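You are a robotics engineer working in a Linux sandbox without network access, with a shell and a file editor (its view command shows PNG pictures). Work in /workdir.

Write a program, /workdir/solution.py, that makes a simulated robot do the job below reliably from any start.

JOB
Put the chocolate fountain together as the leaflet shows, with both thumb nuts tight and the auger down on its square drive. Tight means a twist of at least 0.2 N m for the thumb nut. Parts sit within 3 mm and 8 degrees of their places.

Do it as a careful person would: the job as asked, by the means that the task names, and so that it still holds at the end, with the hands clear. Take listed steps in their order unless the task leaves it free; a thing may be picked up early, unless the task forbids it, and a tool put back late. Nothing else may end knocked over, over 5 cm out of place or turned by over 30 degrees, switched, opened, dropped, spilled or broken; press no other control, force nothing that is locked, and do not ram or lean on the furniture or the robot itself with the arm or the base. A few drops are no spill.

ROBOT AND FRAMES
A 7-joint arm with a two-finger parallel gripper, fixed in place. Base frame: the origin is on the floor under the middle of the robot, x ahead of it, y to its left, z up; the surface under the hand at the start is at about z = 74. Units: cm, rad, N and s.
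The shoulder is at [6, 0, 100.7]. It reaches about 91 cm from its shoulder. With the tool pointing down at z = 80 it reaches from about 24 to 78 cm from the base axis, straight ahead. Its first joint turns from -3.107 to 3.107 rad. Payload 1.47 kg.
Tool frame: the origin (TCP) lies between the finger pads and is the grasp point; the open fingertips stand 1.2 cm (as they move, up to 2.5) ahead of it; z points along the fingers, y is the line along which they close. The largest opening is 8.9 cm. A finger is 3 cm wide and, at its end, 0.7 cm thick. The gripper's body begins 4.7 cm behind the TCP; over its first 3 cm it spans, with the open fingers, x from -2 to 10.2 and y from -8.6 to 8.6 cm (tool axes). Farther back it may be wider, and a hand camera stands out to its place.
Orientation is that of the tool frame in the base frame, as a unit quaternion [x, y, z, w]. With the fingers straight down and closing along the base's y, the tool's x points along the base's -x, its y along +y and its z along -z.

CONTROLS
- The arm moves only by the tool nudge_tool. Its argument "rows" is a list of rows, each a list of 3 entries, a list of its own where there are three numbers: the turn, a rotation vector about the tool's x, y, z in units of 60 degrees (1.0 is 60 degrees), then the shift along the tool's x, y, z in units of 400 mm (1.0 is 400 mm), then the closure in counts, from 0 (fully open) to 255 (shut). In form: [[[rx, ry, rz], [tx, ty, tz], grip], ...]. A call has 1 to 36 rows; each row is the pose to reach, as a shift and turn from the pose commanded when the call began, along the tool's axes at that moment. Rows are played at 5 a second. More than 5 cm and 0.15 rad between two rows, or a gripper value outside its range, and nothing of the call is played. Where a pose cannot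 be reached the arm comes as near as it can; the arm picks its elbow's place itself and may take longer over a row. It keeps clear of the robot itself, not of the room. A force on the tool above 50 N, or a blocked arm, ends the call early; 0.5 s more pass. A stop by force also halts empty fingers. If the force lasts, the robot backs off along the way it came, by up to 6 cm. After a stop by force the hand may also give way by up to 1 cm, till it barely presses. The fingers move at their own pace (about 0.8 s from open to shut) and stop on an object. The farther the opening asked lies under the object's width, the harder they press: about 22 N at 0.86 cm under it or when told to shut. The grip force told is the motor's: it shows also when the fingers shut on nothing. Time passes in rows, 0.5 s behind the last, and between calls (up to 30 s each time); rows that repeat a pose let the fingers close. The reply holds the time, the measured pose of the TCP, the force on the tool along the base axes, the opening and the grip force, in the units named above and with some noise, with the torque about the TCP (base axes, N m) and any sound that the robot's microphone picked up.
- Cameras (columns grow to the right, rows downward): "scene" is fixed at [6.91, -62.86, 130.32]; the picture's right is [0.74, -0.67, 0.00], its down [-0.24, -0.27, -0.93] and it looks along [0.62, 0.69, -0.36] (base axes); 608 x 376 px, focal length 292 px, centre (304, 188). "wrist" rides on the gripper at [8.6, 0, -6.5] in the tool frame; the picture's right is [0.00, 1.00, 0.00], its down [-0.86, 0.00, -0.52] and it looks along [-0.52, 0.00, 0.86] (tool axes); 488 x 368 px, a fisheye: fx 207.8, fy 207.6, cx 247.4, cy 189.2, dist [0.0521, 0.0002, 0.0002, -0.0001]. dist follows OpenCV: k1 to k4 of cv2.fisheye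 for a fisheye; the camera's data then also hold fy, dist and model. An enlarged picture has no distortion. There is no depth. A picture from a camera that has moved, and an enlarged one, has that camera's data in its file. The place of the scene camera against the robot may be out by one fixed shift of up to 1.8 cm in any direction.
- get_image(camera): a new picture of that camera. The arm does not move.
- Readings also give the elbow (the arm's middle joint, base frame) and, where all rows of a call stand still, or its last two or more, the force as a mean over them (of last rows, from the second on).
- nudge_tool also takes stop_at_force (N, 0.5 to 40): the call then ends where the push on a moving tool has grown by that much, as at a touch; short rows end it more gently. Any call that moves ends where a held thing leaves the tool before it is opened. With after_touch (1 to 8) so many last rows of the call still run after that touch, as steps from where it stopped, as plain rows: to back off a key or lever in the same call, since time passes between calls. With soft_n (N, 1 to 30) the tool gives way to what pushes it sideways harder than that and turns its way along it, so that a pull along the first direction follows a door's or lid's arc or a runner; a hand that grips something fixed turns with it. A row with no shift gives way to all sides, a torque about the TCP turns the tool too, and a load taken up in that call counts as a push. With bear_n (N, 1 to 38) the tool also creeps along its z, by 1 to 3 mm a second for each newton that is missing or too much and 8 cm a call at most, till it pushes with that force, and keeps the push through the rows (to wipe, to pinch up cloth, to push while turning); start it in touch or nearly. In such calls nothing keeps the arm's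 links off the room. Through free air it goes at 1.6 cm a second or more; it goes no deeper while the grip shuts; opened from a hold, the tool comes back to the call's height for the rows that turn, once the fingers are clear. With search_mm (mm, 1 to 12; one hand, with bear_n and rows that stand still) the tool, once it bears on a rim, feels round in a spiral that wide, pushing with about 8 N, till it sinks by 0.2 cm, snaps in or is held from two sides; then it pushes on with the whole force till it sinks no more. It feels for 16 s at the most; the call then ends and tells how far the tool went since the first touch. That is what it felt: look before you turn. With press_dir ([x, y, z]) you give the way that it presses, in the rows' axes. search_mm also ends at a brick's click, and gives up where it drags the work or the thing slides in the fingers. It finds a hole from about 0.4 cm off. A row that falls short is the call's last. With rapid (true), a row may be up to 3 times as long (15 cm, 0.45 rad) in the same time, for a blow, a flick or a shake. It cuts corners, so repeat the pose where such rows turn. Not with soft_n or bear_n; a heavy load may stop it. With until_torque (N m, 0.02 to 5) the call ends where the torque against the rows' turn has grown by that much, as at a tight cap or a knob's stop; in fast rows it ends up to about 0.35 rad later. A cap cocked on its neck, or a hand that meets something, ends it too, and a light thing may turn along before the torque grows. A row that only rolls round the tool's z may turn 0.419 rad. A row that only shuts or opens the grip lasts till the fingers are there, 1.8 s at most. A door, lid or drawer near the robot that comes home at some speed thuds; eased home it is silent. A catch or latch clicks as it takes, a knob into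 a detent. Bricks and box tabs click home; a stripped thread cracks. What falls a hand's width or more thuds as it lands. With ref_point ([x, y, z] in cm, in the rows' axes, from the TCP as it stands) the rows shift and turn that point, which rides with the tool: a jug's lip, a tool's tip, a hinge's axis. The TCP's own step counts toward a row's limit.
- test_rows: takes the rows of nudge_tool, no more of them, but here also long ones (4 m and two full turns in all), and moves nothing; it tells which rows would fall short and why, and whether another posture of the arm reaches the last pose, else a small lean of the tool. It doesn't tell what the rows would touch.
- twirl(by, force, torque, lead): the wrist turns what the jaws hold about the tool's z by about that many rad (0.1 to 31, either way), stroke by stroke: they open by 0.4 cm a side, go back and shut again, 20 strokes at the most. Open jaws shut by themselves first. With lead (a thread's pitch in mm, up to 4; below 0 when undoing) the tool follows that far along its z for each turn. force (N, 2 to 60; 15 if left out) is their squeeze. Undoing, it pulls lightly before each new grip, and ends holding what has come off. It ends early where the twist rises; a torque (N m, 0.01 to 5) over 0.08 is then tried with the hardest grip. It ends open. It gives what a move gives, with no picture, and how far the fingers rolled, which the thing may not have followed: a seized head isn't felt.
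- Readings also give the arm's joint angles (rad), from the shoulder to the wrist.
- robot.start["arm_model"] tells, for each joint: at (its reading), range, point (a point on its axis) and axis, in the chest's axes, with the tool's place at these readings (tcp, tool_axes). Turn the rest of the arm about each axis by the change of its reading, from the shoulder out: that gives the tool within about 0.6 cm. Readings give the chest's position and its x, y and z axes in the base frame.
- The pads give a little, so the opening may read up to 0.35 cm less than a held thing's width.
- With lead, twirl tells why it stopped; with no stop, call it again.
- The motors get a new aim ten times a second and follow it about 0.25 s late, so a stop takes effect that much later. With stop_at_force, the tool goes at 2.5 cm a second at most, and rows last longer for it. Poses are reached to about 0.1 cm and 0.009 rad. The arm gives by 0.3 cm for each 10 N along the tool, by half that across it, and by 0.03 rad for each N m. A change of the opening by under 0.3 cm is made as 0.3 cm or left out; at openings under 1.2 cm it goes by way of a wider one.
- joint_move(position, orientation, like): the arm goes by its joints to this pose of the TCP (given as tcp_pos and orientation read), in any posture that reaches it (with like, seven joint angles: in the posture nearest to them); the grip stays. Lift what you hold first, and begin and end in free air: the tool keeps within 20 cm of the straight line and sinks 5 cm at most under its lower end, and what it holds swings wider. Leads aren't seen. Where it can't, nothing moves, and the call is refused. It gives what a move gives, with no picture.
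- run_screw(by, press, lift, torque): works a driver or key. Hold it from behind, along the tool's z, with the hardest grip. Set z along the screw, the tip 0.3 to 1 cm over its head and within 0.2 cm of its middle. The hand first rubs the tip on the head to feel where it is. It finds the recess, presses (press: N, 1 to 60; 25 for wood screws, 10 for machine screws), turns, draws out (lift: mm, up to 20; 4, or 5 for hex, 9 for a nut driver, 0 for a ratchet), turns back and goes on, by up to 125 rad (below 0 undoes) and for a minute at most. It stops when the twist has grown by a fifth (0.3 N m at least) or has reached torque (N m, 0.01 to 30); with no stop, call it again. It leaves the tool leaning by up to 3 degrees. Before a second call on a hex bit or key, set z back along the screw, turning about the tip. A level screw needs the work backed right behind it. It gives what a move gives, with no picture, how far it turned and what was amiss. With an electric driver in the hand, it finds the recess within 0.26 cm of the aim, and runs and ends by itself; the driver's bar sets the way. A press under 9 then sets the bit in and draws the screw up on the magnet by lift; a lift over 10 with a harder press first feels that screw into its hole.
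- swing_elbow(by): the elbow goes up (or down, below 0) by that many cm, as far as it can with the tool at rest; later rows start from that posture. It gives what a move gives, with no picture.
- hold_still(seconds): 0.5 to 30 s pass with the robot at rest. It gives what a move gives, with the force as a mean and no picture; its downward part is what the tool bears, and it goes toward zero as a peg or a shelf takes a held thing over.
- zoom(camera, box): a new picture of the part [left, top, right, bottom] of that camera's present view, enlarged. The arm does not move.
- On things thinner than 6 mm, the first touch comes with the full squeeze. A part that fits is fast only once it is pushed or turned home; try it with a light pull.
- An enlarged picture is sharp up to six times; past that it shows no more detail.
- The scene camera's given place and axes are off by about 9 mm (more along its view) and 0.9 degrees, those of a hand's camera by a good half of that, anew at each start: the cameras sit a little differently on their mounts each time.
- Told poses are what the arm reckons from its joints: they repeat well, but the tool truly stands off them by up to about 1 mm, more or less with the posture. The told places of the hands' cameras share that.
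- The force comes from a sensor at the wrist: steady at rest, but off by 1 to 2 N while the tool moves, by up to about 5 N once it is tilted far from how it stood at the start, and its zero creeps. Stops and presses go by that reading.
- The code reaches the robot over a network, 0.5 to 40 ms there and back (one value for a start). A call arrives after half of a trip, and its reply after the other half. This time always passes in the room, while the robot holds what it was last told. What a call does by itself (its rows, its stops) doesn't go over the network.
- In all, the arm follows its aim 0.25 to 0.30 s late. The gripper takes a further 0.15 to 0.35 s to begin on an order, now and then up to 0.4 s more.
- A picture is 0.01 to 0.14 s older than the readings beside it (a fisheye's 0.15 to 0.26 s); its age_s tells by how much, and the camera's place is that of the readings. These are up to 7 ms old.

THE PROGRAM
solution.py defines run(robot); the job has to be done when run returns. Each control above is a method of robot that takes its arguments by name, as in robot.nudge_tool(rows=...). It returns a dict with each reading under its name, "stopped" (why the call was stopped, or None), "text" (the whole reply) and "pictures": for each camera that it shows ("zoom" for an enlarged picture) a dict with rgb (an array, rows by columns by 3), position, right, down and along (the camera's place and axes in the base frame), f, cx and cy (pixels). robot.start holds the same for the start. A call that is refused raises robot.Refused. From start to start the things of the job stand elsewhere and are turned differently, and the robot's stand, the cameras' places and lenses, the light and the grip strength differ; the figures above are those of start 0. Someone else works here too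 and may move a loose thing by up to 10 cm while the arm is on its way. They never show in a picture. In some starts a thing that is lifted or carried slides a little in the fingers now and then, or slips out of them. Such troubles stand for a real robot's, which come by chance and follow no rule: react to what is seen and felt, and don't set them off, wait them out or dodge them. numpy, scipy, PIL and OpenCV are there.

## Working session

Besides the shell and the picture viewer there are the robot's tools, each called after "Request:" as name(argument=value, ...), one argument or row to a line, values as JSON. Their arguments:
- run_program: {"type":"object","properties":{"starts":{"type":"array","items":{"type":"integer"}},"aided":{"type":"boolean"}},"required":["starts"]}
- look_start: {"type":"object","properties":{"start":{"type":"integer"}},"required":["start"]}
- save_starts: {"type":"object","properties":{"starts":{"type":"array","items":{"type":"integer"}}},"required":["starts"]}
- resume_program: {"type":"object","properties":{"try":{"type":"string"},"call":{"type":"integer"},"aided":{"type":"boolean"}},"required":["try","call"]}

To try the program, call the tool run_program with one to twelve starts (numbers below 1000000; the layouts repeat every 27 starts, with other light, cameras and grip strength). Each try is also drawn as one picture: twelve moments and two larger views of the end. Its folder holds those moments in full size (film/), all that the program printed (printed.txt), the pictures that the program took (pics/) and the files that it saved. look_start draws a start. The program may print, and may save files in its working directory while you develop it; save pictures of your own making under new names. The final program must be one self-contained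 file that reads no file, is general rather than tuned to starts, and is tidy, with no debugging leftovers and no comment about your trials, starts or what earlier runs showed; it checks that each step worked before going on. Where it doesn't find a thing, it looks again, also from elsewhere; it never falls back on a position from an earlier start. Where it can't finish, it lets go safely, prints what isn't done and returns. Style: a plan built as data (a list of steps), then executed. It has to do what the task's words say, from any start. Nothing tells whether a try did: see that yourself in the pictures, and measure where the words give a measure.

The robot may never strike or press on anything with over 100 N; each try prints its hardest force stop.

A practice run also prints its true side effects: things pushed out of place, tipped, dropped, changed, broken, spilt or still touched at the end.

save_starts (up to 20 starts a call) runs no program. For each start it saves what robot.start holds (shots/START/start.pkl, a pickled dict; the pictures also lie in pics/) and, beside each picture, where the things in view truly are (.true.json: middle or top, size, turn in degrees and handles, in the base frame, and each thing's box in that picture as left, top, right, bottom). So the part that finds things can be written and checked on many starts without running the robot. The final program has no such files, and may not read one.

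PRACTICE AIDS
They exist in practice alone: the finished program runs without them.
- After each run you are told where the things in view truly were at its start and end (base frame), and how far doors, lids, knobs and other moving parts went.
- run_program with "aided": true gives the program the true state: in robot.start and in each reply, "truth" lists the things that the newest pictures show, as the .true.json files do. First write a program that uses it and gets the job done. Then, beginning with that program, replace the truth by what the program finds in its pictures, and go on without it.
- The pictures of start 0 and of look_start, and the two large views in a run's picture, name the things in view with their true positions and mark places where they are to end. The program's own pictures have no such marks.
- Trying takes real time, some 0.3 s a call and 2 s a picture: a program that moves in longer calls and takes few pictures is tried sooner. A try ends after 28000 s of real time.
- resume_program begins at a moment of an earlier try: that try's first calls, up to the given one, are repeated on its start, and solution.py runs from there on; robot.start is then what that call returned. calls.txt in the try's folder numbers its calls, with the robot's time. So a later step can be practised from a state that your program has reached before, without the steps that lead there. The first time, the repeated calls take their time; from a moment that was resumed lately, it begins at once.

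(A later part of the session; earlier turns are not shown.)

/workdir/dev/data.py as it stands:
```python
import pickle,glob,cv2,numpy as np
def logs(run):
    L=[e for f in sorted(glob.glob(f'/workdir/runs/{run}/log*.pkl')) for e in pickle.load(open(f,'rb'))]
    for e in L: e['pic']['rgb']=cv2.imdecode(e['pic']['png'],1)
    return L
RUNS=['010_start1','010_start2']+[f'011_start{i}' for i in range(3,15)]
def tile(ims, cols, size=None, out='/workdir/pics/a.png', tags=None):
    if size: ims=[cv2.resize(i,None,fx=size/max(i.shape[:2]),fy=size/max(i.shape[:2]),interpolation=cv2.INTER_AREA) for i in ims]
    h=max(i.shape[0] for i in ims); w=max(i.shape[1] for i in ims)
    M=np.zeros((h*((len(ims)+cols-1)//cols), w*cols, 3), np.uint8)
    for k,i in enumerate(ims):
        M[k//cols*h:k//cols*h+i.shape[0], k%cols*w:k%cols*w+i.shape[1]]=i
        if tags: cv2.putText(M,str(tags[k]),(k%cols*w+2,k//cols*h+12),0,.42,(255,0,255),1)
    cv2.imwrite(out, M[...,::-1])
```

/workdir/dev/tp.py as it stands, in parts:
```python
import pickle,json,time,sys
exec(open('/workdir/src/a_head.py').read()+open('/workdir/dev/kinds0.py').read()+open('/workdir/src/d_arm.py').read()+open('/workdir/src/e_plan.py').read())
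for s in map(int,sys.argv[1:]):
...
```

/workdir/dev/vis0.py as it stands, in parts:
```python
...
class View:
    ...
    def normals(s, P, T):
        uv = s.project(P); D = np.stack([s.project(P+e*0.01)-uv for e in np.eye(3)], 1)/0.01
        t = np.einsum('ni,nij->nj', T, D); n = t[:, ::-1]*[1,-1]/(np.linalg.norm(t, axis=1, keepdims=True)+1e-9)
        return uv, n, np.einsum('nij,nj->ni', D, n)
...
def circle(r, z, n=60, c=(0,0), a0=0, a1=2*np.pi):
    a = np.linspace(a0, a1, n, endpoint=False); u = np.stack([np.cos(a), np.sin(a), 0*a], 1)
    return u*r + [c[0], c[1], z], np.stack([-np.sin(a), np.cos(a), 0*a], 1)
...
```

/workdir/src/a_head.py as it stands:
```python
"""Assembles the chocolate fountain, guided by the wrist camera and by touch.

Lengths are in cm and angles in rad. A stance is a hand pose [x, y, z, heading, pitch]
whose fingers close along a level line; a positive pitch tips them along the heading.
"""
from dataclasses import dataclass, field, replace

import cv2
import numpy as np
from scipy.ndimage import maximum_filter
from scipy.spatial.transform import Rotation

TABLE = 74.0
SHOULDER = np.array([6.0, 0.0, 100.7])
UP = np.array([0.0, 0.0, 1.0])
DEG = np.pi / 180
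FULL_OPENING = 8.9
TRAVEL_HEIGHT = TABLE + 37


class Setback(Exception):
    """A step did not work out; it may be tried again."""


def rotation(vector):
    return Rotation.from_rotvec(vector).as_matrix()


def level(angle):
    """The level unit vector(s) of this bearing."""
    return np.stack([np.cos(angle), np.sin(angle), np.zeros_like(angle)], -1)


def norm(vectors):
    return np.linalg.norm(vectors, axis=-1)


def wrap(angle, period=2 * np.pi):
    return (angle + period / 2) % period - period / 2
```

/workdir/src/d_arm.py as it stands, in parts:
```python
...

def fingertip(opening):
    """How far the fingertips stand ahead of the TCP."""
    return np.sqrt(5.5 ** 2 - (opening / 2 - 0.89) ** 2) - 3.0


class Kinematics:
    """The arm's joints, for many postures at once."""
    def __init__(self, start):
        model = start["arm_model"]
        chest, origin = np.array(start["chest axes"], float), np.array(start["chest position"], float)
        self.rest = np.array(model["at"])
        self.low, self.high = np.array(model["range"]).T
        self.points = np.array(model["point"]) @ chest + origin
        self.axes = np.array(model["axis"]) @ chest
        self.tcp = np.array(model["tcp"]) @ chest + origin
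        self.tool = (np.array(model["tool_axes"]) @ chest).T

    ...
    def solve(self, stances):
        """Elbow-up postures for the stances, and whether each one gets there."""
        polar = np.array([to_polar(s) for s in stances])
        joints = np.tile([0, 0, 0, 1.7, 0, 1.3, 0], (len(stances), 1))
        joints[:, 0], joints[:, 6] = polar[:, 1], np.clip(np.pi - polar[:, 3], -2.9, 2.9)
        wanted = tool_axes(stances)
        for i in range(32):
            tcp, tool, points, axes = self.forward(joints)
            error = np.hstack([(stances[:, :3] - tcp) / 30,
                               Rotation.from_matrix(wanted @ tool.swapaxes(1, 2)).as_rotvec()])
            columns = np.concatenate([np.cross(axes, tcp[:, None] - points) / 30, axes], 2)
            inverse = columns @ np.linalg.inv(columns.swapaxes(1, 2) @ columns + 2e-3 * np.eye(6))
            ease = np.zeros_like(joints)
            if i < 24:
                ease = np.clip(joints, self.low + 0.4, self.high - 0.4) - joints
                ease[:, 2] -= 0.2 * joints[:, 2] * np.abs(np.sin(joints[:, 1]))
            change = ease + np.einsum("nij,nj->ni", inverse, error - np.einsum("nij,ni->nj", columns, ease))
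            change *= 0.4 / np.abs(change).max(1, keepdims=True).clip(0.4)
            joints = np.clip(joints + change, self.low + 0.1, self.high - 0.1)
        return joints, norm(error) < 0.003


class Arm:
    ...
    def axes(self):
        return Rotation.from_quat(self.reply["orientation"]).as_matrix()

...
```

View /workdir/pics/a.png

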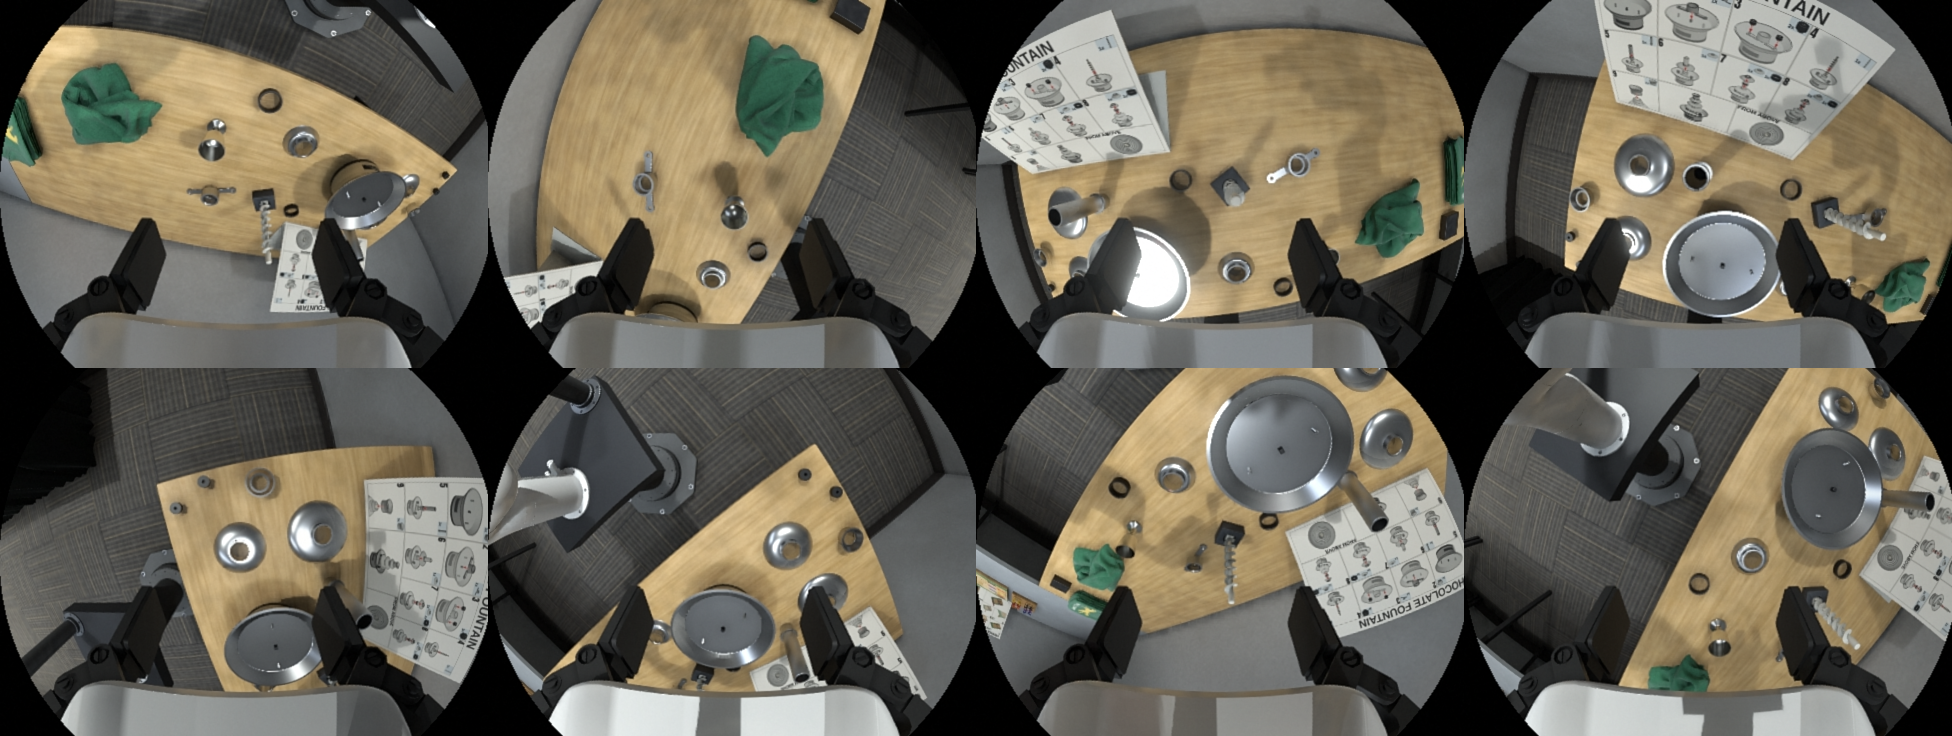

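```bash
cd /workdir/dev; python3 -c "
from data import *
for r in RUNS:
    L=logs(r); T={t['name']:t for e in L for t in e['truth']}
    print(r,[[v for kk,v in T[k].items() if kk not in('name','box')][:5 if 'leaf' in k else 1] for k in ('fountain leaflet','green t-shirt') if k in T])
ims=[]
for r in ('011_start10','011_start12'):
    L=logs(r); ims+=[e['pic']['rgb'] for e in L if 'lost' in e['tag']]
L=logs('011_start3'); ims+=[e['pic']['rgb'] for e in L if 'lift' in e['tag']]
for r in ('011_start10','011_start12','011_start5'):
    L=logs(r); ims+=[e['pic']['rgb'] for e in L if e['tag'] in ('hover white auger','held white auger','held steel column') and 'model' not in e['pic']]
tile(ims,6,300)
"
```

```text
010_start1 [[[92.5, 16.3, 87.3], [42.0, 19.3, 26.5], -84.0, 0, [74.0, 100.5]], [[60.1, -52.6, 76.6]]]
010_start2 [[[92.7, 18.5, 87.3], [42.0, 19.3, 26.5], -87.0, 0, [74.0, 100.5]], [[61.8, -63.5, 76.6]]]
011_start3 [[[94.3, 12.6, 87.3], [42.0, 19.3, 26.5], -86.0, 0, [74.0, 100.5]], [[60.5, -66.4, 76.6]]]
011_start4 [[[95.1, 4.1, 87.3], [42.0, 19.3, 26.5], -95.0, 0, [74.0, 100.5]], [[51.2, -71.0, 76.6]]]
011_start5 [[[91.8, 12.0, 87.3], [42.0, 19.3, 26.5], -97.0, 0, [74.0, 100.5]], [[49.9, -59.1, 76.6]]]
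011_start6 [[[94.6, 14.6, 87.3], [42.0, 19.3, 26.5], -80.0, 0, [74.0, 100.5]], [[60.3, -53.6, 76.6]]]
011_start7 [[[85.5, 29.6, 87.3], [42.0, 19.3, 26.5], -87.0, 0, [74.0, 100.5]], [[58.6, -49.9, 76.6]]]
011_start8 [[[85.1, 28.0, 87.3], [42.0, 19.3, 26.5], -92.0, 0, [74.0, 100.5]], [[55.7, -47.0, 76.6]]]
011_start9 [[[90.3, 12.4, 87.3], [42.0, 19.3, 26.5], -89.0, 0, [74.0, 100.5]], [[53.2, -56.4, 76.6]]]
011_start10 [[[78.9, 5.1, 87.3], [42.0, 19.3, 26.5], -95.0, 0, [74.0, 100.5]], [[43.2, -67.1, 76.6]]]
011_start11 [[[89.9, 25.4, 87.3], [42.0, 19.3, 26.5], -92.0, 0, [74.0, 100.5]], [[58.5, -51.5, 76.6]]]
011_start12 [[[75.2, 31.6, 87.3], [42.0, 19.3, 26.5], -90.0, 0, [74.0, 100.5]], [[41.5, -42.3, 76.6]]]
011_start13 [[[85.2, 5.3, 87.3], [42.0, 19.3, 26.5], -94.0, 0, [74.0, 100.5]], [[48.9, -63.3, 76.6]]]
011_start14 [[[86.5, 12.7, 87.3], [42.0, 19.3, 26.5], -91.0, 0, [74.0, 100.5]], [[50.6, -56.4, 76.6]]]
```

View /workdir/pics/a.png

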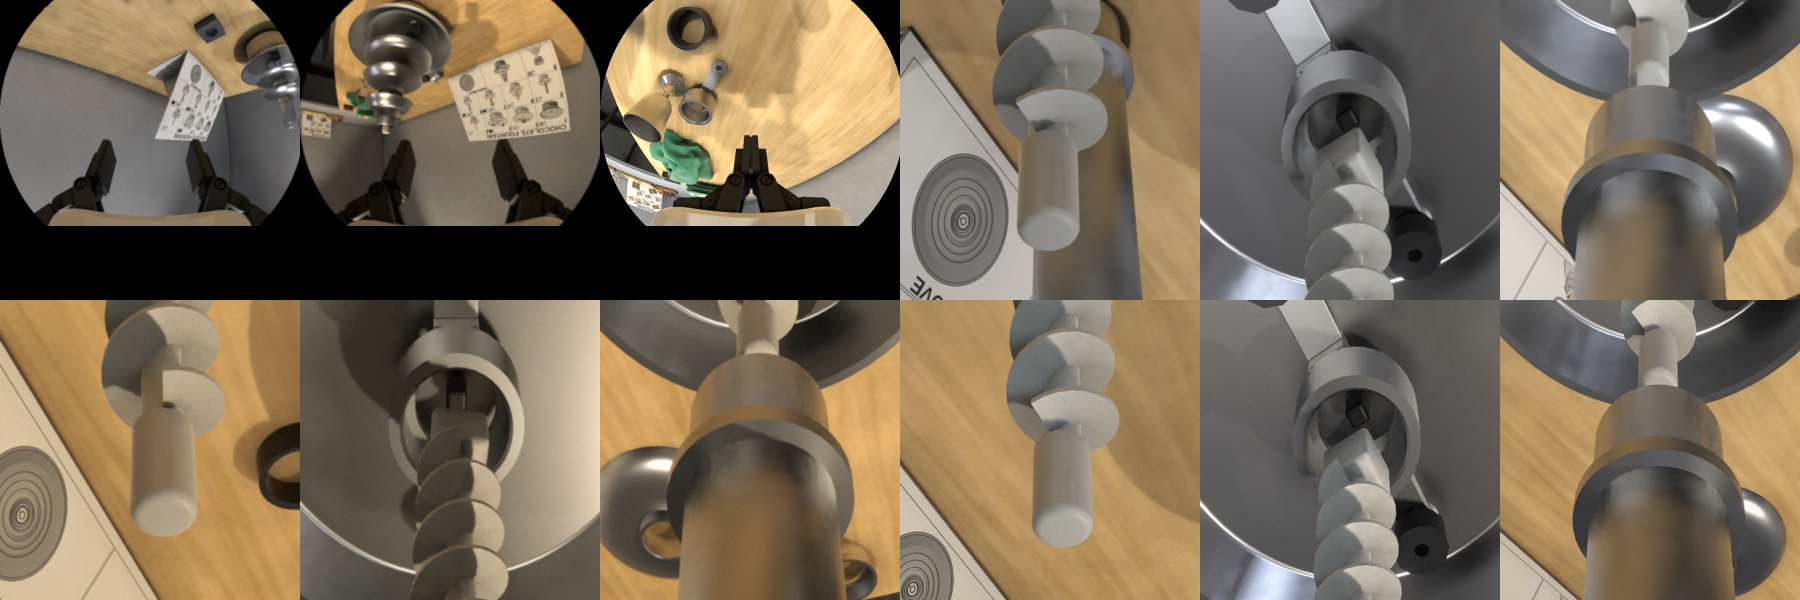

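```bash
cd /workdir/src && cat > b_shapes.py <<'EOF'
# ---------------------------------------------------------------- shapes of the things

def polyline(corners, step=0.2):
    """Points along the line through the corners, and its direction at each."""
    points, directions = [], []
    for a, b in zip(np.array(corners, float), np.array(corners[1:], float)):
        count = int(norm(b - a) / step) + 1
        points.append(a + np.outer((np.arange(count) + 0.5) / count, b - a))
        directions.append(np.tile((b - a) / norm(b - a), (count, 1)))
    return np.vstack(points), np.vstack(directions)


class Turned:
    """A round (or square) solid, given by its section: corners (radius, height, marks).

    The mark "o" says that a corner shows as a rim, "|" that the wall up to the next one is in sight.
    """

    def __init__(self, *section, x=0.0, square=False):
        self.corners = np.array([corner[:2] for corner in section], float)
        self.marks = ["".join(corner[2:]) for corner in section]
        self.origin, self.square = np.array([x, 0, 0]), square
        cells = np.round(self.corners * 50 + [0, 1]).astype(np.int32)
        self.filled = cv2.fillPoly(np.zeros(cells.max(0)[::-1] + 3, np.uint8), [cells], 1)
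        self.filled = cv2.erode(self.filled, np.ones((3, 3), np.uint8)) > 0

    def contains(self, points):
        x, y, z = np.moveaxis(points - self.origin, -1, 0)
        radius = np.maximum(abs(x), abs(y)) if self.square else np.sqrt(x * x + y * y)
        rows, columns = self.filled.shape
        return self.filled[(z * 50 + 1.5).clip(0, rows - 1).astype(int),
                           (radius * 50 + 0.5).clip(0, columns - 1).astype(int)]

    def around(self, corner, angles):
        return self.origin + corner[0] * (2 ** 0.5 if self.square else 1) * level(angles) + corner[1] * UP

    def lines(self, eye):
        """The rims, and the walls' outlines as seen from the eye."""
        x, y, z = eye - self.origin
        diagonals = np.arange(45, 406, 90) * DEG
        for corner, following, marks in zip(self.corners, np.roll(self.corners, -1, 0), self.marks):
            if "o" in marks and self.square:
                yield polyline(self.around(corner, diagonals), corner[0] / 5)
            elif "o" in marks:
                angles = np.linspace(0, 2 * np.pi, 4 * int(6 + 2 * corner[0]), endpoint=False)
                yield self.around(corner, angles), level(angles + np.pi / 2)
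            if "|" in marks:
                wall = following - corner
                cosine = (corner[0] + wall[0] / wall[1] * (z - corner[1])) / (np.hypot(x, y) + 1e-6)
                sides = np.arctan2(y, x) + np.arccos(cosine) * np.array([1, -1]) if abs(cosine) < 1 else []
                for angle in diagonals[:4] if self.square else sides:
                    yield polyline([self.around(corner, angle), self.around(following, angle)],
                                   0.1 + norm(wall) / 50)


class Flight:
    """The auger's screw: its upper rim winds down from the height `top` at the bearing `end`."""

    def __init__(self, radius, lead, bottom, top, end):
        self.radius, self.bottom, self.top, self.end = radius, bottom, top, end
        self.rise = lead / (2 * np.pi)

    def contains(self, points):
        x, y, z = np.moveaxis(points, -1, 0)
        under = (self.top + (np.arctan2(y, x) - self.end) * self.rise - z) % (2 * np.pi * self.rise)
        return (x * x + y * y < self.radius ** 2) & (abs(under - 0.2) < 0.15) & (z > self.bottom) & (z < self.top)

    def lines(self, eye):
        heights = np.linspace(self.top, self.bottom, 200)
        angles = self.end + (heights - self.top) / self.rise
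        rim = self.radius * level(angles) + np.outer(heights, UP)
        yield rim, level(angles + np.pi / 2) + UP * self.rise / self.radius
        yield polyline([rim[0], rim[0] * [0.4, 0.4, 1]], 0.05)


class Sheet:
    """A card that stands on its lower edge and leans back along x."""

    def __init__(self, width, back, height):
        self.half, self.back, self.height = width / 2, back, height

    def contains(self, points):
        x, y, z = np.moveaxis(points, -1, 0)
        return (abs(y) < self.half - 0.1) & (x < self.back) & (z > 0) & (z < x * self.height / self.back - 0.1)

    def lines(self, eye):
        top = np.array([self.back, 0, self.height])
        side = np.array([0, self.half, 0])
        yield polyline([top / 2 - side, -side, side, top / 2 + side], 1.0)


@dataclass(eq=False)
class Kind:
    """A sort of thing, in its own frame: z up its axis from the middle of its foot."""
    name: str
    solids: list
    bulk: list                  # tubes (x, inner radius, outer radius, bottom, top) that enclose it
    edges: list = field(default_factory=list)
    period: float = 0           # degrees after which it looks the same again; 0 if round
    width: float = 0            # where it is gripped
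    grip_height: float = 0      # of the pads' lowest corner
    pitches: tuple = (45, 30, 15, 0)
    grasps: int = 36            # how many headings round it are tried
    keys: int = 0               # in how many turns it fits; 0 for any

    @property
    def height(self):
        return max(tube[4] for tube in self.bulk)

    @property
    def radius(self):
        return max(abs(tube[0]) + tube[2] for tube in self.bulk)


def tier(name, radius):
    skirt = [(2.355 + share * (radius - 2.355), z) for share, z in ((0.82, 0.6), (0.52, 1.15))]
    solid = Turned((1.96, 0.1), (radius, 0, "o"), *skirt, (2.355, 1.58, "o|"), (2.355, 2.8, "o"),
                   (2.08, 2.8, "o"), (1.96, 2.68))
    return Kind(name, [solid], [(0, 0, radius, 0, 1.1), (0, 0, 2.36, 0, 2.8)], width=4.65, grip_height=1.75)


BASE = Kind(
    "base",
    [Turned((0, 0), (7.8, 0), (7.8, 7), (11.3, 9.9, "o"), (10.88, 9.9, "o"), (8.48, 7.55, "o"), (8.3, 7.4), (0, 7.4)),
     Turned((0, 7.4), (0.39, 7.4, "|"), (0.39, 8.7, "o"), (0, 8.7), square=True),
     *[Turned((0, 7.4), (0.3, 7.4, "|"), (0.3, 9.1), (0.22, 9.18, "o"), (0, 9.18), x=x) for x in (6, -6)]],
    [(0, 0, 8.5, 0, 7.4), (0, 8.5, 9.1, 7, 8), (0, 9.1, 9.8, 7.5, 8.7), (0, 9.8, 11.3, 8.2, 9.9)], period=180)
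BRACKET = Kind(
    "bracket",
    [Turned((1.55, 0.9), (2.46, 0.9, "o|"), (2.46, 3.6, "o"), (2.06, 3.6, "o"), (1.95, 3.48), (1.95, 1.3),
            (1.55, 1.3)),
     *[Turned((0.425, 0), (1.05, 0), (1.05, 0.5, "o"), (0.425, 0.5, "o"), x=x) for x in (6, -6)]],
    [(0, 0, 2.47, 0, 3.6), *[(x, 0, 1.05, 0, 0.5) for x in (-6, -4.5, -3, 3, 4.5, 6)]],
    edges=[polyline([(2.9 * x, y, 0.5), (5.1 * x, y, 0.5)]) for x in (1, -1) for y in (0.8, -0.8)],
    period=180, width=4.7, grip_height=1.4, pitches=(0, 15, -15, 30, -30), grasps=10, keys=2)
NUT = Kind(
    "thumb nut",
    [Turned((0.375, 0), (0.7, 0), (0.7, 0.5), (1.28, 0.5, "o|"), (1.28, 2, "o"), (0.375, 2, "o"))],
    [(0, 0, 1.3, 0, 2)], width=2.5, grip_height=0.9, pitches=(0, 12, 24))
AUGER = Kind(
    "auger",
    [Turned((0, 0), (0.9, 0, "o|"), (0.9, 2.0, "o"), (0, 2.0), square=True),
     Turned((0, 2), (0.45, 2), (0.45, 17.4), (0.65, 17.4, "o|"), (0.65, 19.65), (0.59, 19.77, "o"), (0, 19.8)),
     Flight(radius=1.35, lead=2.15, bottom=2.5, top=16.8, end=0.0)],
    [(0, 0, 1.35, 0, 17), (0, 0, 0.65, 17, 19.8)],
    period=360, width=1.3, grip_height=17.6, pitches=(25, 35, 12, 45, 0), keys=4)
COLUMN = Kind(
    "column",
    [Turned((1.54, 0), (1.9, 0.1, "o|"), (1.9, 3.0), (2.354, 3.0, "o"), (2.354, 3.5, "o"), (1.9, 3.5, "o|"),
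            (1.9, 16.87), (1.785, 17, "o"), (1.54, 17, "o"))],
    [(0, 0, 2.36, 3, 3.6), (0, 0, 1.9, 0, 17)], width=3.8, grip_height=13, pitches=(30, 40, 15, 0))
SPACER = Kind(
    "spacer",
    [Turned((1.96, 0.1, "o"), (2.08, 0), (2.355, 0, "o|"), (2.355, 1.8, "o"), (2.08, 1.8, "o"), (1.96, 1.68))],
    [(0, 0, 2.36, 0, 1.8)], width=4.65, grip_height=0.35)
CROWN = Kind(
    "crown",
    [Turned((1.96, 0), (2.355, 0, "o|"), (2.355, 1.6, "o|"), (2.9, 3, "o"), (2.6, 3, "o"), (2.0, 1.6, "o"),
            (1.55, 1.6, "o"), (1.55, 1.2), (1.96, 1.2))],
    [(0, 0, 2.9, 0, 3)], width=5.7, grip_height=1.7)
LARGE_TIER, MEDIUM_TIER, SMALL_TIER = tier("large tier", 7.2), tier("medium tier", 5.8), tier("small tier", 4.4)
HOLDER = Kind(
    "auger holder", [Turned((1.5, 0), (3, 0, "o|"), (3, 3, "o"), (1.5, 3), square=True)],
    [(0, 0, 4.2, 0, 3)], period=90)
TROPHY = Kind(
    "trophy", [Turned((0, 0), (2.0, 0, "o"), (0.5, 1.5), (0.5, 3), (1.7, 4.5, "|"), (2.5, 8.8, "o"), (0, 8))],
    [(0, 0, 2.5, 0, 8.8)])
LEAFLET = Kind("leaflet", [Sheet(42, 13.5, 26.5)], [(0, 0, 25, 0, 26.5)], period=360)


@dataclass(eq=False)
class Thing:
    kind: Kind
    foot: np.ndarray
    axes: np.ndarray
    fitted: bool = False

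    @property
    def yaw(self):
        return np.arctan2(-self.axes[0, 1], self.axes[1, 1])

    @property
    def tilt(self):
        return np.arccos(min(1.0, max(-1.0, self.axes[2, 2])))

    @property
    def middle(self):
        return self.at(self.kind.height / 2)

    def at(self, height, x=0.0):
        return self.foot + self.axes @ [x, 0, height]

    def displace(self, twist):
        """Shifts the foot by twist[:3] and turns the thing about it by twist[3:]."""
        self.foot, self.axes = self.foot + twist[:3], rotation(twist[3:]) @ self.axes

    def hides(self, points, eye):
        """Which of the points lie behind this thing for the eye."""
        rays = eye - points
        near = norm(np.cross(self.middle - points, rays)) < norm(rays) * np.hypot(self.kind.radius,
                                                                                  self.kind.height / 2)
        shares = np.geomspace(0.06 / norm(rays).mean(), 0.9, 90)[:, None]
        probes = ((points[near] - self.foot) @ self.axes)[:, None] + (rays[near] @ self.axes)[:, None] * shares
        near[near] = np.any([solid.contains(probes).any(1) for solid in self.kind.solids], 0)
        return near

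    def outline(self, eye, others=()):
        """Points on the edges that show from the eye, and the edges' directions."""
        own_eye = (eye - self.foot) @ self.axes
        lines = [line for solid in self.kind.solids for line in solid.lines(own_eye)] + self.kind.edges
        points, directions = (np.vstack(part) @ self.axes.T for part in zip(*lines))
        points += self.foot
        shown = ~np.any([thing.hides(points, eye) for thing in {self, *others}], 0)
        return points[shown], directions[shown]


EOF
cat > c_vision.py <<'EOF'
# ---------------------------------------------------------------- seeing

def fingertip(opening):
    """How far the fingertips stand ahead of the TCP."""
    return np.sqrt(5.5 ** 2 - (opening / 2 - 0.89) ** 2) - 3.0


def sample(image, pixels):
    """The image's values at a two-dimensional array of pixel positions."""
    return cv2.remap(image, pixels.astype(np.float32), None, cv2.INTER_LINEAR)


class View:
    """A picture of the wrist camera, with where the camera and the hand were."""

    def __init__(self, picture, tcp, tool, opening):
        self.picture, self.tcp, self.tool, self.opening = picture, tcp, tool, opening
        self.told_eye = np.array(picture["position"], float)
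        self.told_axes = Rotation.from_matrix(
            np.stack([picture["right"], picture["down"], picture["along"]], 1)).as_matrix()
        self.eye, self.axes = self.told_eye, self.told_axes
        self.fisheye = picture.get("model") == "fisheye"
        self.image = np.sqrt(picture["rgb"].astype(np.float32) + 4)
        self.size = np.array(self.image.shape[1::-1])
        self.slopes = {}

    def correct(self, mount):
        """Allows for the shift and turn by which the camera sits off its told place."""
        self.eye = self.told_eye + self.told_axes @ mount[:3]
        self.axes = self.told_axes @ rotation(mount[3:])
        return self

    def pixels(self, rays):
        """Where directions, given in the camera's axes, show in the picture."""
        lens = self.picture
        if self.fisheye:
            aside = norm(rays[..., :2]) + 1e-9
            angle = np.arctan2(aside, rays[..., 2])
            scale = angle * np.polyval([*lens["dist"][::-1], 1], angle ** 2) / aside
        else:
            scale = 1 / rays[..., 2].clip(1e-3)
        return rays[..., :2] * scale[..., None] * [lens["f"], lens.get("fy", lens["f"])] + [lens["cx"], lens["cy"]]

    def project(self, points):
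        return self.pixels((points - self.eye) @ self.axes)

    def scale(self, point):
        """Pixels per cm at that point."""
        return self.picture["f"] / norm(point - self.eye)

    def sees(self, points):
        """Which points lie in the picture and not behind the hand."""
        rays, pixels = points - self.eye, self.project(points)
        shown = ((pixels > 4) & (pixels < self.size - 5)).all(-1) & (rays @ self.axes[:, 2] > 0.5 * norm(rays))
        half, tip = self.opening / 2, fingertip(self.opening)
        boxes = np.array([[(-1.6, half - 0.05, tip - 5.5), (1.6, half + 1.4, tip + 0.1)],
                          [(-1.9, half - 0.4, -7), (1.9, half + 3.8, tip - 4.4)],
                          [(-2.4, 0, -9), (2.4, 5.4, -4.5)]])
        boxes = np.vstack([boxes, boxes * [1, -1, 1]]) - (self.eye - self.tcp) @ self.tool
        crossings = boxes[:, :, None] / (rays @ self.tool + 1e-9)
        enters, leaves = crossings.min(1).max(-1), crossings.max(1).min(-1)
        return shown & ~((enters < leaves) & (enters < 1) & (leaves > 0)).any(0)

    def trace(self, thing, others=()):
        """The thing's edge points in sight, the edges' normals in the picture, and the pixels
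        by which each point moves along its normal for a shift of 1 cm along x, y and z."""
        points, directions = thing.outline(self.eye, others)
        shown = self.sees(points)
        points, directions = points[shown], directions[shown]
        rates = (self.project(points[:, None] + 0.01 * np.eye(3)) - self.project(points)[:, None]) / 0.01
        along = np.einsum("ni,nij->nj", directions, rates)
        normals = along[:, ::-1] * [1, -1] / (norm(along)[:, None] + 1e-9)
        return points, normals, np.einsum("nij,nj->ni", rates, normals)

    def contrast(self, pixels, normals, blur):
        """The colour's slope across and along edges with these normals."""
        blur = 0.8 * 1.5 ** max(0, round(np.log(blur / 0.8) / np.log(1.5)))
        if blur not in self.slopes:
            smooth = cv2.GaussianBlur(self.image, (0, 0), blur) * np.float32(np.sqrt(blur) / 8)
            self.slopes[blur] = cv2.Sobel(smooth, -1, 1, 0), cv2.Sobel(smooth, -1, 0, 1)
        right, down = (sample(slope, pixels) for slope in self.slopes[blur])
        x, y = normals[..., :1], normals[..., 1:]
        return norm(right * x + down * y), norm(right * y - down * x)

    def evidence(self, points, normals, blur):
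        """From -1 to 1: whether the picture has edges with these normals at the points."""
        across, along = self.contrast(self.project(points), normals, blur)
        return (across ** 2 - along ** 2) / (across ** 2 + along ** 2 + FAINT ** 2)

    def nearest_edges(self, points, normals, reach):
        """How many pixels along its normal an edge lies from each point, and how sure that is."""
        step = max(0.5, reach / 8)
        offsets = np.arange(-np.ceil(reach / step) - 1, np.ceil(reach / step) + 2) * step
        across, along = self.contrast(self.project(points)[:, None] + offsets[:, None] * normals[:, None],
                                      normals[:, None], step * 1.5)
        before, here, after = across[:, :-2], across[:, 1:-1], across[:, 2:]
        quality = here / (here + FAINT) * ((here > 2 * along[:, 1:-1]) & (here >= before) & (here >= after))
        best = np.arange(len(points)), np.argmax(quality * np.exp(-(offsets[1:-1] / reach) ** 2), 1)
        between = (after - before)[best] / (2 * here - before - after)[best].clip(1e-6)
        return offsets[1:-1][best[1]] + step / 2 * between.clip(-1, 1), quality[best] ** 2


def on_table(thing, spread=0.5):
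    """The twists, one standard deviation each, that a thing on a level support can make."""
    turn = 0.1 if thing.kind.period or thing.tilt > 0.3 else 1e-6
    return np.diag([spread, spread, 0.03, 0, 0, turn])[[0, 1, 2, 5]]


def match(thing, views, others=()):
    """The mean evidence for the thing's edges; little of it in sight counts as little evidence."""
    total, count = 0.0, 15
    for view in views:
        points, normals, _ = view.trace(thing, others)
        if len(points):
            total += view.evidence(points[None], normals, 0.025 * view.scale(thing.middle)).sum()
            count += len(points)
    return total / count


def scan(thing, views, twists, grain, others=()):
    """Moves the thing by the one of the twists that suits the pictures best; `grain` is their spacing."""
    turns, scores = rotation(twists[:, 3:]).swapaxes(1, 2), np.zeros(len(twists))
    for view in views:
        points, normals, _ = view.trace(thing, others)
        if len(points):
            moved = (points - thing.foot) @ turns + thing.foot + twists[:, None, :3]
            scores += view.evidence(moved, normals, 0.4 * grain * view.scale(thing.middle)).sum(1)
    thing.displace(twists[np.argmax(scores - 0.01 * norm(twists))])


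def lattice(twists, *steps):
    """All sums of the twists, each taken so many times as its list of steps says."""
    return np.stack(np.meshgrid(*steps), -1).reshape(-1, len(steps)) @ np.array(twists)


def spin(thing, views, others=(), step=4):
    """Turns the thing about its own axis to where it suits the pictures best."""
    turned = [replace(thing, axes=thing.axes @ rotation(angle * DEG * UP))
              for angle in range(0, thing.kind.period, step)]
    others = [other for other in others if other is not thing]
    thing.axes = max(turned, key=lambda trial: match(trial, views, others)).axes


def fit(freedoms, views, reaches, others=(), mount=None):
    """Draws the things' outlines onto the pictures' edges, looking `reaches` cm round them in turn.

    `freedoms` gives for each thing the twists that it can make. A `mount` is improved along with them.
    """
    ends = np.cumsum([6] + [len(twists) for twists in freedoms.values()])
    state = np.zeros(ends[-1])
    if mount is not None:
        state[:6] = mount / MOUNT_SPREAD
    for reach in reaches:
        matrix, vector = np.eye(len(state)), -state
        for (thing, twists), first, last in zip(freedoms.items(), ends, ends[1:]):
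            for view in views:
                points, normals, rates = view.trace(thing, others)
                if not len(points):
                    continue
                scale = view.scale(points.mean(0))
                pixels = max(2.0, reach * scale)
                offsets, weights = view.nearest_edges(points, normals, pixels)
                weights /= (1 + (3 * offsets / pixels) ** 2) * (1 + (0.04 * scale) ** 2)
                rows = np.zeros((len(points), len(state)))
                rows[:, first:last] = np.hstack([rates, np.cross(points - thing.foot, rates)]) @ twists.T
                if mount is not None:
                    rows[:, :6] = -MOUNT_SPREAD * np.hstack([rates @ view.axes,
                                                             np.cross(points - view.eye, rates) @ view.axes])
                matrix += rows.T @ (rows * weights[:, None])
                vector += rows.T @ (weights * offsets)
        change = np.linalg.solve(matrix, vector)
        state += change
        for (thing, twists), first, last in zip(freedoms.items(), ends, ends[1:]):
            thing.displace(change[first:last] @ twists)
        if mount is not None:
            mount[:] = state[:6] * MOUNT_SPREAD
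            for view in views:
                view.correct(mount)


class EdgeMap:
    """The edges of several views, laid on level planes over a patch of the table.

    A cell holds a complex number: twice the bearing of the edge's normal, and how far the views agree.
    """

    def __init__(self, views, low, high, cell, screens=()):
        self.views, self.low, self.cell, self.screens = views, np.array(low, float), cell, screens
        blocks = np.ceil((np.array(high) - low) / cell / 6).astype(int)
        self.shape = 6 * blocks
        self.nodes = np.dstack([*(np.indices(blocks) * 6 + 2.5) * cell, np.zeros(blocks)]) + [*low, 0]
        self.layers = {}

    def spread(self, values):
        return cv2.resize(values.astype(np.float32), None, fx=6, fy=6)

    def layer(self, z):
        if z not in self.layers:
            nodes = self.nodes + z * UP
            total, weights = np.zeros(self.shape, np.complex64), np.float32(0.6)
            for view in self.views:
                points = nodes.reshape(-1, 3)
                shown = view.sees(points)
                for screen in self.screens:
                    shown &= ~screen.hides(points, view.eye)
                steepness = (view.eye[2] - z) / norm(view.eye - nodes)
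                weight = self.spread(shown.reshape(steepness.shape) * steepness ** 2)
                blur = max(0.5, 0.4 * self.cell * view.picture["f"] / abs(view.eye[2] - z))
                plane = sample(cv2.GaussianBlur(view.image, (0, 0), blur), self.spread(view.project(nodes)))
                slope = (cv2.Sobel(plane, -1, 0, 1) + 1j * cv2.Sobel(plane, -1, 1, 0)) / 8
                total += weight * (slope ** 2).sum(2) / ((abs(slope) ** 2).sum(2) + (2 * FAINT) ** 2)
                weights = weights + weight
            self.layers[z] = total / weights
        return self.layers[z]

    def scores(self, thing):
        """The mean evidence for the thing, posed as it is, with its foot over each cell."""
        points, directions = thing.outline(thing.middle + 60 * UP)
        flat = abs(directions[:, 2]) < 0.9
        points, directions = points[flat], directions[flat]
        cells = np.round((points[:, :2] - thing.foot[:2]) / self.cell).astype(int)
        heights = np.round(points[:, 2] / self.cell / 2) * self.cell * 2
        phases = -np.exp(2j * np.arctan2(directions[:, 1], directions[:, 0]))
        half = abs(cells).max()
        total = np.zeros(self.shape, np.float32)
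        for z in np.unique(heights):
            kernel = np.zeros((2 * half + 1, 2 * half + 1), np.complex64)
            np.add.at(kernel, tuple((cells[heights == z] + half).T), phases[heights == z])
            for part in (np.real, np.imag):
                total += cv2.filter2D(part(self.layer(z)), -1, part(kernel), borderType=cv2.BORDER_CONSTANT)
        return total / len(points)

    def candidates(self, poses, count):
        """The likeliest things, best first, that are one of the given ones moved over the table."""
        scores = np.array([self.scores(thing) for thing in poses])
        best = scores.max(0)
        peaks = np.argwhere(best == maximum_filter(best, 7))
        found = []
        for i, j in peaks[np.argsort(-best[tuple(peaks.T)])[:count]]:
            thing = poses[scores[:, i, j].argmax()]
            found.append(replace(thing, foot=np.append(self.low + self.cell * np.array([i, j]), thing.foot[2])))
            found[-1].score = best[i, j]  #D
        return found


def standing(kind, cell):
    """The kind upright on the table, in as many turns as a map with such cells tells apart."""
    yaws = np.arange(0, kind.period * DEG + 1e-3, 1.5 * cell / kind.radius)
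    return [Thing(kind, TABLE * UP, rotation(yaw * UP)) for yaw in yaws]


EOF
python3 - <<'EOF'
s=open('/workdir/src/a_head.py').read()
s=s.replace("TRAVEL_HEIGHT = TABLE + 37\n","TRAVEL_HEIGHT = TABLE + 37\nFAINT = 0.2          # an edge with less slope than this, in roots of pixel values, counts little\nMOUNT_SPREAD = np.array([0.5, 0.5, 0.5, 0.01, 0.01, 0.01])\n")
open('/workdir/src/a_head.py','w').write(s)
s=open('/workdir/src/d_arm.py').read()
s=s.replace('''def fingertip(opening):
    """How far the fingertips stand ahead of the TCP."""
    return np.sqrt(5.5 ** 2 - (opening / 2 - 0.89) ** 2) - 3.0


''','')
open('/workdir/src/d_arm.py','w').write(s)
EOF
cat > /workdir/dev/h.py <<'EOF'
import os; os.environ['OMP_NUM_THREADS']=os.environ['OPENBLAS_NUM_THREADS']='1'
from data import *
import time,sys
for f in sorted(glob.glob('/workdir/src/*.py')): exec(compile(open(f).read(),f,'exec'))
np.set_printoptions(precision=3, suppress=True, linewidth=220)
NAMES={'fountain base':BASE,'column bracket':BRACKET,'thumb nut':NUT,'white auger':AUGER,'steel column':COLUMN,'large tier':LARGE_TIER,'medium tier':MEDIUM_TIER,'small tier':SMALL_TIER,'black spacer':SPACER,'steel crown':CROWN,'silver trophy':TROPHY,'auger holder':HOLDER,'fountain leaflet':LEAFLET}
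def view(e,mount=np.zeros(6)): return View(e['pic'],np.array(e['tcp']),Rotation.from_quat(e['quat']).as_matrix(),e['w']).correct(mount)
def tthing(t):
    k=NAMES[t['name']]; yaw=t['yaw']*DEG; f=np.array(t['centre'][:2]+[t['foot_top_z'][0]])
    if k is LEAFLET: yaw+=np.pi/2; f=f-9.65*level(yaw)
    x=Thing(k,f,rotation(yaw*UP)); x.ttilt=t['tilt']; return x
def truths(E):
    T=[]
    for e in E:
        for t in e['truth']:
            if t['name'] in NAMES:
                x=tthing(t)
                if not any(y.kind is x.kind and norm(y.foot-x.foot)<1 for y in T): T.append(x)
    return T
def overlay(v,things,others=(),scale=1,gamma=1):
    im=cv2.resize((255*(v.picture['rgb']/255.)**gamma).astype(np.uint8),None,fx=scale,fy=scale,interpolation=cv2.INTER_CUBIC)
    for t in things:
        for p in (v.project(v.trace(t,others)[0])+.5)*scale-.5: cv2.circle(im,(int(round(p[0])),int(round(p[1]))),1,(255,0,0),-1)
    return im
from multiprocessing import Pool
def pmap(f,xs):
    with Pool(2) as p: return p.map(f,xs,1)
EOF
cat > /workdir/dev/t10.py <<'EOF'
from h import *
def one(r):
    L=logs(r); E=[e for e in L if e['tag']=='survey']; V=[view(e) for e in E]; Z=[view(e) for e in L if e['tag']=='survey base']; T=truths(E); tb=[t for t in T if t.kind is BASE][0]
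    t0=time.time(); M=EdgeMap(V,(10,-60),(100,70),0.7); c=M.candidates(standing(BASE,.7)[:1],2); b=c[0]; s=f'{r} {c[0].score:.2f} {c[1].score:.2f} {b.foot-tb.foot}'
    m=np.zeros(6); fit({b:on_table(b)},V,(2,2,1.5,1,1,.7,.5,.4),mount=m); s+=f' {m} {b.foot-tb.foot}'
    for z in Z: z.correct(m)
    spin(b,Z); fit({b:on_table(b)},V+Z,(.3,.3,.2,.2),mount=m); s+=f'\n      {m} {b.foot-tb.foot} {wrap(b.yaw-tb.yaw,np.pi)/DEG:.1f}'
    P=[t for t in T if t.kind in (LARGE_TIER,MEDIUM_TIER,SMALL_TIER,SPACER,NUT,CROWN)]+[b]
    fit({t:on_table(t) for t in P},V+Z,(.4,.3,.2,.2),[b],mount=m); s+=f'\n      {m} {b.foot-tb.foot} {time.time()-t0:.1f}'
    print(s,flush=True); return m
ms=pmap(one,RUNS); pickle.dump(dict(zip(RUNS,ms)),open('mounts.pkl','wb'))
EOF
cd /workdir/dev; python3 t10.py
```

```text
010_start1 0.47 0.13 [-0.2 -0.3  0. ] [ 0.062 -0.208  0.359 -0.004  0.    -0.009] [ 0.082 -0.133  0.005]
      [-0.02  -0.232  0.404 -0.002  0.    -0.009] [ 0.06  -0.13  -0.036] 0.2
      [-0.039 -0.26   0.368 -0.003  0.001 -0.009] [ 0.057 -0.123  0.041] 3.9
010_start2 0.43 0.11 [ 0.3 -0.1  0. ] [ 0.429  0.129  1.219 -0.001  0.001 -0.003] [-0.063 -0.047  0.005]
      [ 0.287  0.105  1.219  0.     0.002 -0.002] [-0.074 -0.026  0.024] 0.8
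      [ 0.293  0.133  1.194  0.001  0.003 -0.002] [-0.075 -0.018  0.046] 4.1
011_start3 0.46 0.12 [-0.3  0.3  0. ] [-0.007 -0.183 -0.21   0.     0.006  0.003] [0.036 0.071 0.005]
      [-0.064 -0.159 -0.224  0.002  0.006  0.003] [0.008 0.055 0.034] -0.1
      [-0.067 -0.133 -0.238  0.003  0.007  0.003] [0.018 0.057 0.061] 3.8
011_start4 0.46 0.11 [0.1 0.1 0. ] [ 0.083  0.098 -0.716 -0.003 -0.006 -0.003] [0.068 0.077 0.009]
      [-0.038  0.027 -0.729 -0.002 -0.005 -0.003] [ 0.078  0.068 -0.013] 0.2
      [-0.121  0.018 -0.763 -0.002 -0.003 -0.003] [0.077 0.071 0.037] 4.0
011_start5 0.50 0.12 [0.1 0.1 0. ] [-0.081  0.088 -0.507  0.001 -0.001  0.002] [-0.04   0.052 -0.012]
      [-0.126  0.069 -0.51   0.003 -0.002  0.002] [-0.05   0.038 -0.062] 0.1
      [-0.12   0.045 -0.522  0.003 -0.002  0.003] [-0.054  0.049 -0.026] 4.1
011_start6 0.48 0.13 [0.4 0.6 0. ] [-0.009  0.147  0.947 -0.001 -0.001 -0.004] [0.15  0.148 0.01 ]
      [-0.073 -0.024  1.021 -0.003 -0.001 -0.003] [ 0.138  0.152 -0.052] 0.1
      [-0.161 -0.004  0.975 -0.002  0.001 -0.003] [0.12  0.161 0.012] 4.1
011_start7 0.37 0.11 [-1.3 -0.5  0. ] [-0.207  0.116 -0.424 -0.012  0.015  0.007] [-0.606 -0.142 -0.009]
      [ 0.074  0.207 -0.355 -0.01   0.011  0.008] [-0.39  -0.081 -0.024] 0.8
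      [ 0.234  0.537 -0.397 -0.006  0.01   0.006] [-0.193 -0.059  0.04 ] 4.0
011_start8 0.51 0.13 [ 0.1 -0.   0. ] [ 0.038 -0.012  0.27  -0.     0.001 -0.004] [-0.1   -0.051  0.   ]
      [ 0.043 -0.086  0.307 -0.     0.    -0.003] [-0.079 -0.07  -0.02 ] -0.3
      [ 0.043 -0.07   0.266  0.    -0.    -0.003] [-0.08  -0.056  0.019] 4.1
011_start9 0.44 0.11 [0.2 0.4 0. ] [-0.109  0.212  0.93   0.004  0.002 -0.013] [-0.084 -0.015  0.002]
      [-0.196  0.122  1.055  0.004  0.003 -0.012] [-0.091 -0.022 -0.075] -0.3
      [-0.217  0.1    1.022  0.003  0.004 -0.011] [-0.082 -0.022 -0.03 ] 4.0
011_start10 0.50 0.11 [-0.2 -0.   0. ] [ 0.246 -0.035 -0.095 -0.    -0.007  0.006] [-0.007 -0.057  0.016]
      [ 0.129 -0.157 -0.162 -0.001 -0.006  0.007] [-0.05  -0.053  0.047] -0.2
      [ 0.102 -0.167 -0.195 -0.001 -0.006  0.007] [-0.062 -0.047  0.079] 4.0
011_start11 0.39 0.11 [0.  0.3 0. ] [-0.303  0.369 -0.942 -0.001  0.002  0.004] [-0.164  0.155  0.023]
      [-0.273  0.307 -0.956 -0.001  0.     0.004] [-0.161  0.145  0.057] 0.5
      [-0.31   0.345 -0.983 -0.     0.001  0.004] [-0.167  0.146  0.122] 3.9
011_start12 0.43 0.12 [-0.3 -0.   0. ] [-0.244  0.464  0.977  0.009  0.004  0.005] [ 0.021 -0.016  0.003]
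      [-0.292  0.241  0.939  0.005  0.004  0.005] [ 0.015 -0.02  -0.006] -0.6
      [-0.271  0.238  0.913  0.005  0.003  0.005] [ 0.013 -0.022  0.002] 4.0
011_start13 0.39 0.10 [ 0.  -0.2  0. ] [ 0.393  0.329 -0.744  0.001 -0.002  0.001] [ 0.053 -0.165 -0.003]
      [ 0.412  0.384 -0.736  0.004 -0.004 -0.   ] [ 0.025 -0.188 -0.027] 0.1
      [ 0.389  0.464 -0.758  0.006 -0.004 -0.   ] [ 0.013 -0.19   0.02 ] 4.2
011_start14 0.44 0.10 [-0.   0.8  0. ] [-0.224  0.471 -0.102  0.004 -0.01  -0.001] [0.02  0.039 0.018]
      [-0.185  0.437 -0.112  0.005 -0.012  0.   ] [0.034 0.029 0.038] 0.1
      [-0.201  0.469 -0.126  0.006 -0.012  0.   ] [0.03  0.026 0.057] 4.1
```

```bash
cd /workdir/dev; sed -i 's/MOUNT_SPREAD = np.array(\[0.5, 0.5, 0.5, 0.01, 0.01, 0.01\])/MOUNT_SPREAD = np.array([0.3, 0.3, 0.7, 0.007, 0.007, 0.007])/' ../src/a_head.py
cat > t10.py <<'EOF'
from h import *
def one(r):
    L=logs(r); E=[e for e in L if e['tag']=='survey']; V=[view(e) for e in E]; Z=[view(e) for e in L if e['tag']=='survey base']; T=truths(E); tb=[t for t in T if t.kind is BASE][0]
    t0=time.time(); M=EdgeMap(V,(10,-60),(100,70),0.7); c=M.candidates(standing(BASE,.7)[:1],2); b=c[0]; s=f'{r}'
    m=np.zeros(6); fit({b:on_table(b,2)},V,np.geomspace(3,.4,24),mount=m); m0=m.copy()
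    for z in Z: z.correct(m)
    spin(b,Z)
    P=[t for t in T if t.kind in (LARGE_TIER,MEDIUM_TIER,SMALL_TIER,SPACER,NUT,CROWN)]+[b]
    fit({t:on_table(t) for t in P},V+Z,np.geomspace(.6,.2,10),[b],mount=m); s+=f' {m} d {(m-m0)[:3]} {b.foot-tb.foot} {time.time()-t0:.1f}'
    D=[]
    for v in Z:
        x=replace(b); fit({x:np.eye(6)[:3]*.3},[v],(.4,.3,.2,.1,.1,.1)); D.append(x.foot-b.foot)
    D2=[]
    for v in V:
        x=replace(b); fit({x:np.eye(6)[:3]*.3},[v],(.4,.3,.2,.1,.1,.1)); D2.append(x.foot-b.foot)
    s+=f' sd {np.std(D,0)} fish-zoom {np.median(np.array(D2)-D,0)}'
    print(s,flush=True); return m
ms=pmap(one,RUNS); pickle.dump(dict(zip(RUNS,ms)),open('mounts.pkl','wb'))
EOF
python3 t10.py
```

```text
010_start1 [-0.047 -0.265  0.357 -0.003  0.001 -0.009] d [-0.113 -0.05   0.013] [ 0.056 -0.12   0.062] 6.5 sd [0.061 0.097 0.123] fish-zoom [-0.011 -0.071 -0.115]
010_start2 [ 0.301  0.139  1.197  0.002  0.002 -0.002] d [-0.044  0.015 -0.053] [-0.071 -0.018  0.039] 6.7 sd [0.083 0.109 0.101] fish-zoom [ 0.054  0.056 -0.156]
011_start3 [-0.059 -0.142 -0.228  0.003  0.006  0.003] d [-0.046  0.051 -0.018] [0.024 0.058 0.055] 6.6 sd [0.075 0.09  0.105] fish-zoom [ 0.07   0.039 -0.118]
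011_start4 [-0.149  0.003 -0.779 -0.003 -0.002 -0.003] d [-0.191 -0.115 -0.027] [0.077 0.076 0.064] 6.5 sd [0.055 0.016 0.07 ] fish-zoom [-0.056  0.073  0.009]
011_start5 [-0.131  0.027 -0.543  0.002 -0.002  0.003] d [-0.016 -0.063 -0.027] [-0.063  0.061  0.006] 6.7 sd [0.032 0.096 0.078] fish-zoom [-0.03  -0.013 -0.064]
011_start6 [-0.257  0.025  0.95  -0.002  0.003 -0.003] d [-0.226 -0.114 -0.006] [0.112 0.175 0.048] 6.5 sd [0.057 0.056 0.061] fish-zoom [-0.061  0.018 -0.083]
011_start7 [ 0.339  0.838 -0.395 -0.003  0.01   0.001] d [ 0.035 -0.007  0.026] [-0.016 -0.07   0.032] 6.7 sd [0.073 0.045 0.086] fish-zoom [-0.084 -0.003 -0.134]
011_start8 [ 0.036 -0.065  0.251  0.     0.    -0.003] d [ 0.018 -0.078  0.012] [-0.083 -0.054  0.036] 6.8 sd [0.034 0.067 0.074] fish-zoom [-0.08   0.009 -0.017]
011_start9 [-0.233  0.095  0.996  0.003  0.004 -0.011] d [-0.083 -0.019  0.005] [-0.082 -0.014  0.001] 6.6 sd [0.059 0.143 0.117] fish-zoom [ 0.009  0.011 -0.052]
011_start10 [ 0.104 -0.17  -0.195 -0.001 -0.006  0.007] d [-0.061 -0.125 -0.033] [-0.062 -0.046  0.071] 6.8 sd [0.032 0.069 0.076] fish-zoom [-0.015  0.049 -0.005]
011_start11 [-0.295  0.365 -0.986  0.     0.001  0.004] d [ 0.03   0.011 -0.045] [-0.168  0.145  0.118] 6.6 sd [0.064 0.057 0.091] fish-zoom [-0.025  0.056 -0.076]
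011_start12 [-0.261  0.238  0.904  0.005  0.003  0.004] d [-0.064 -0.215 -0.109] [ 0.007 -0.025  0.001] 6.5 sd [0.044 0.039 0.058] fish-zoom [-0.004  0.02   0.042]
011_start13 [ 0.377  0.466 -0.755  0.006 -0.003 -0.   ] d [0.024 0.153 0.006] [ 0.014 -0.189  0.036] 6.3 sd [0.059 0.07  0.148] fish-zoom [-0.044  0.02  -0.069]
011_start14 [-0.205  0.482 -0.131  0.006 -0.012  0.   ] d [ 0.037  0.014 -0.012] [0.026 0.029 0.064] 6.7 sd [0.045 0.09  0.088] fish-zoom [-0.03   0.029 -0.099]
```

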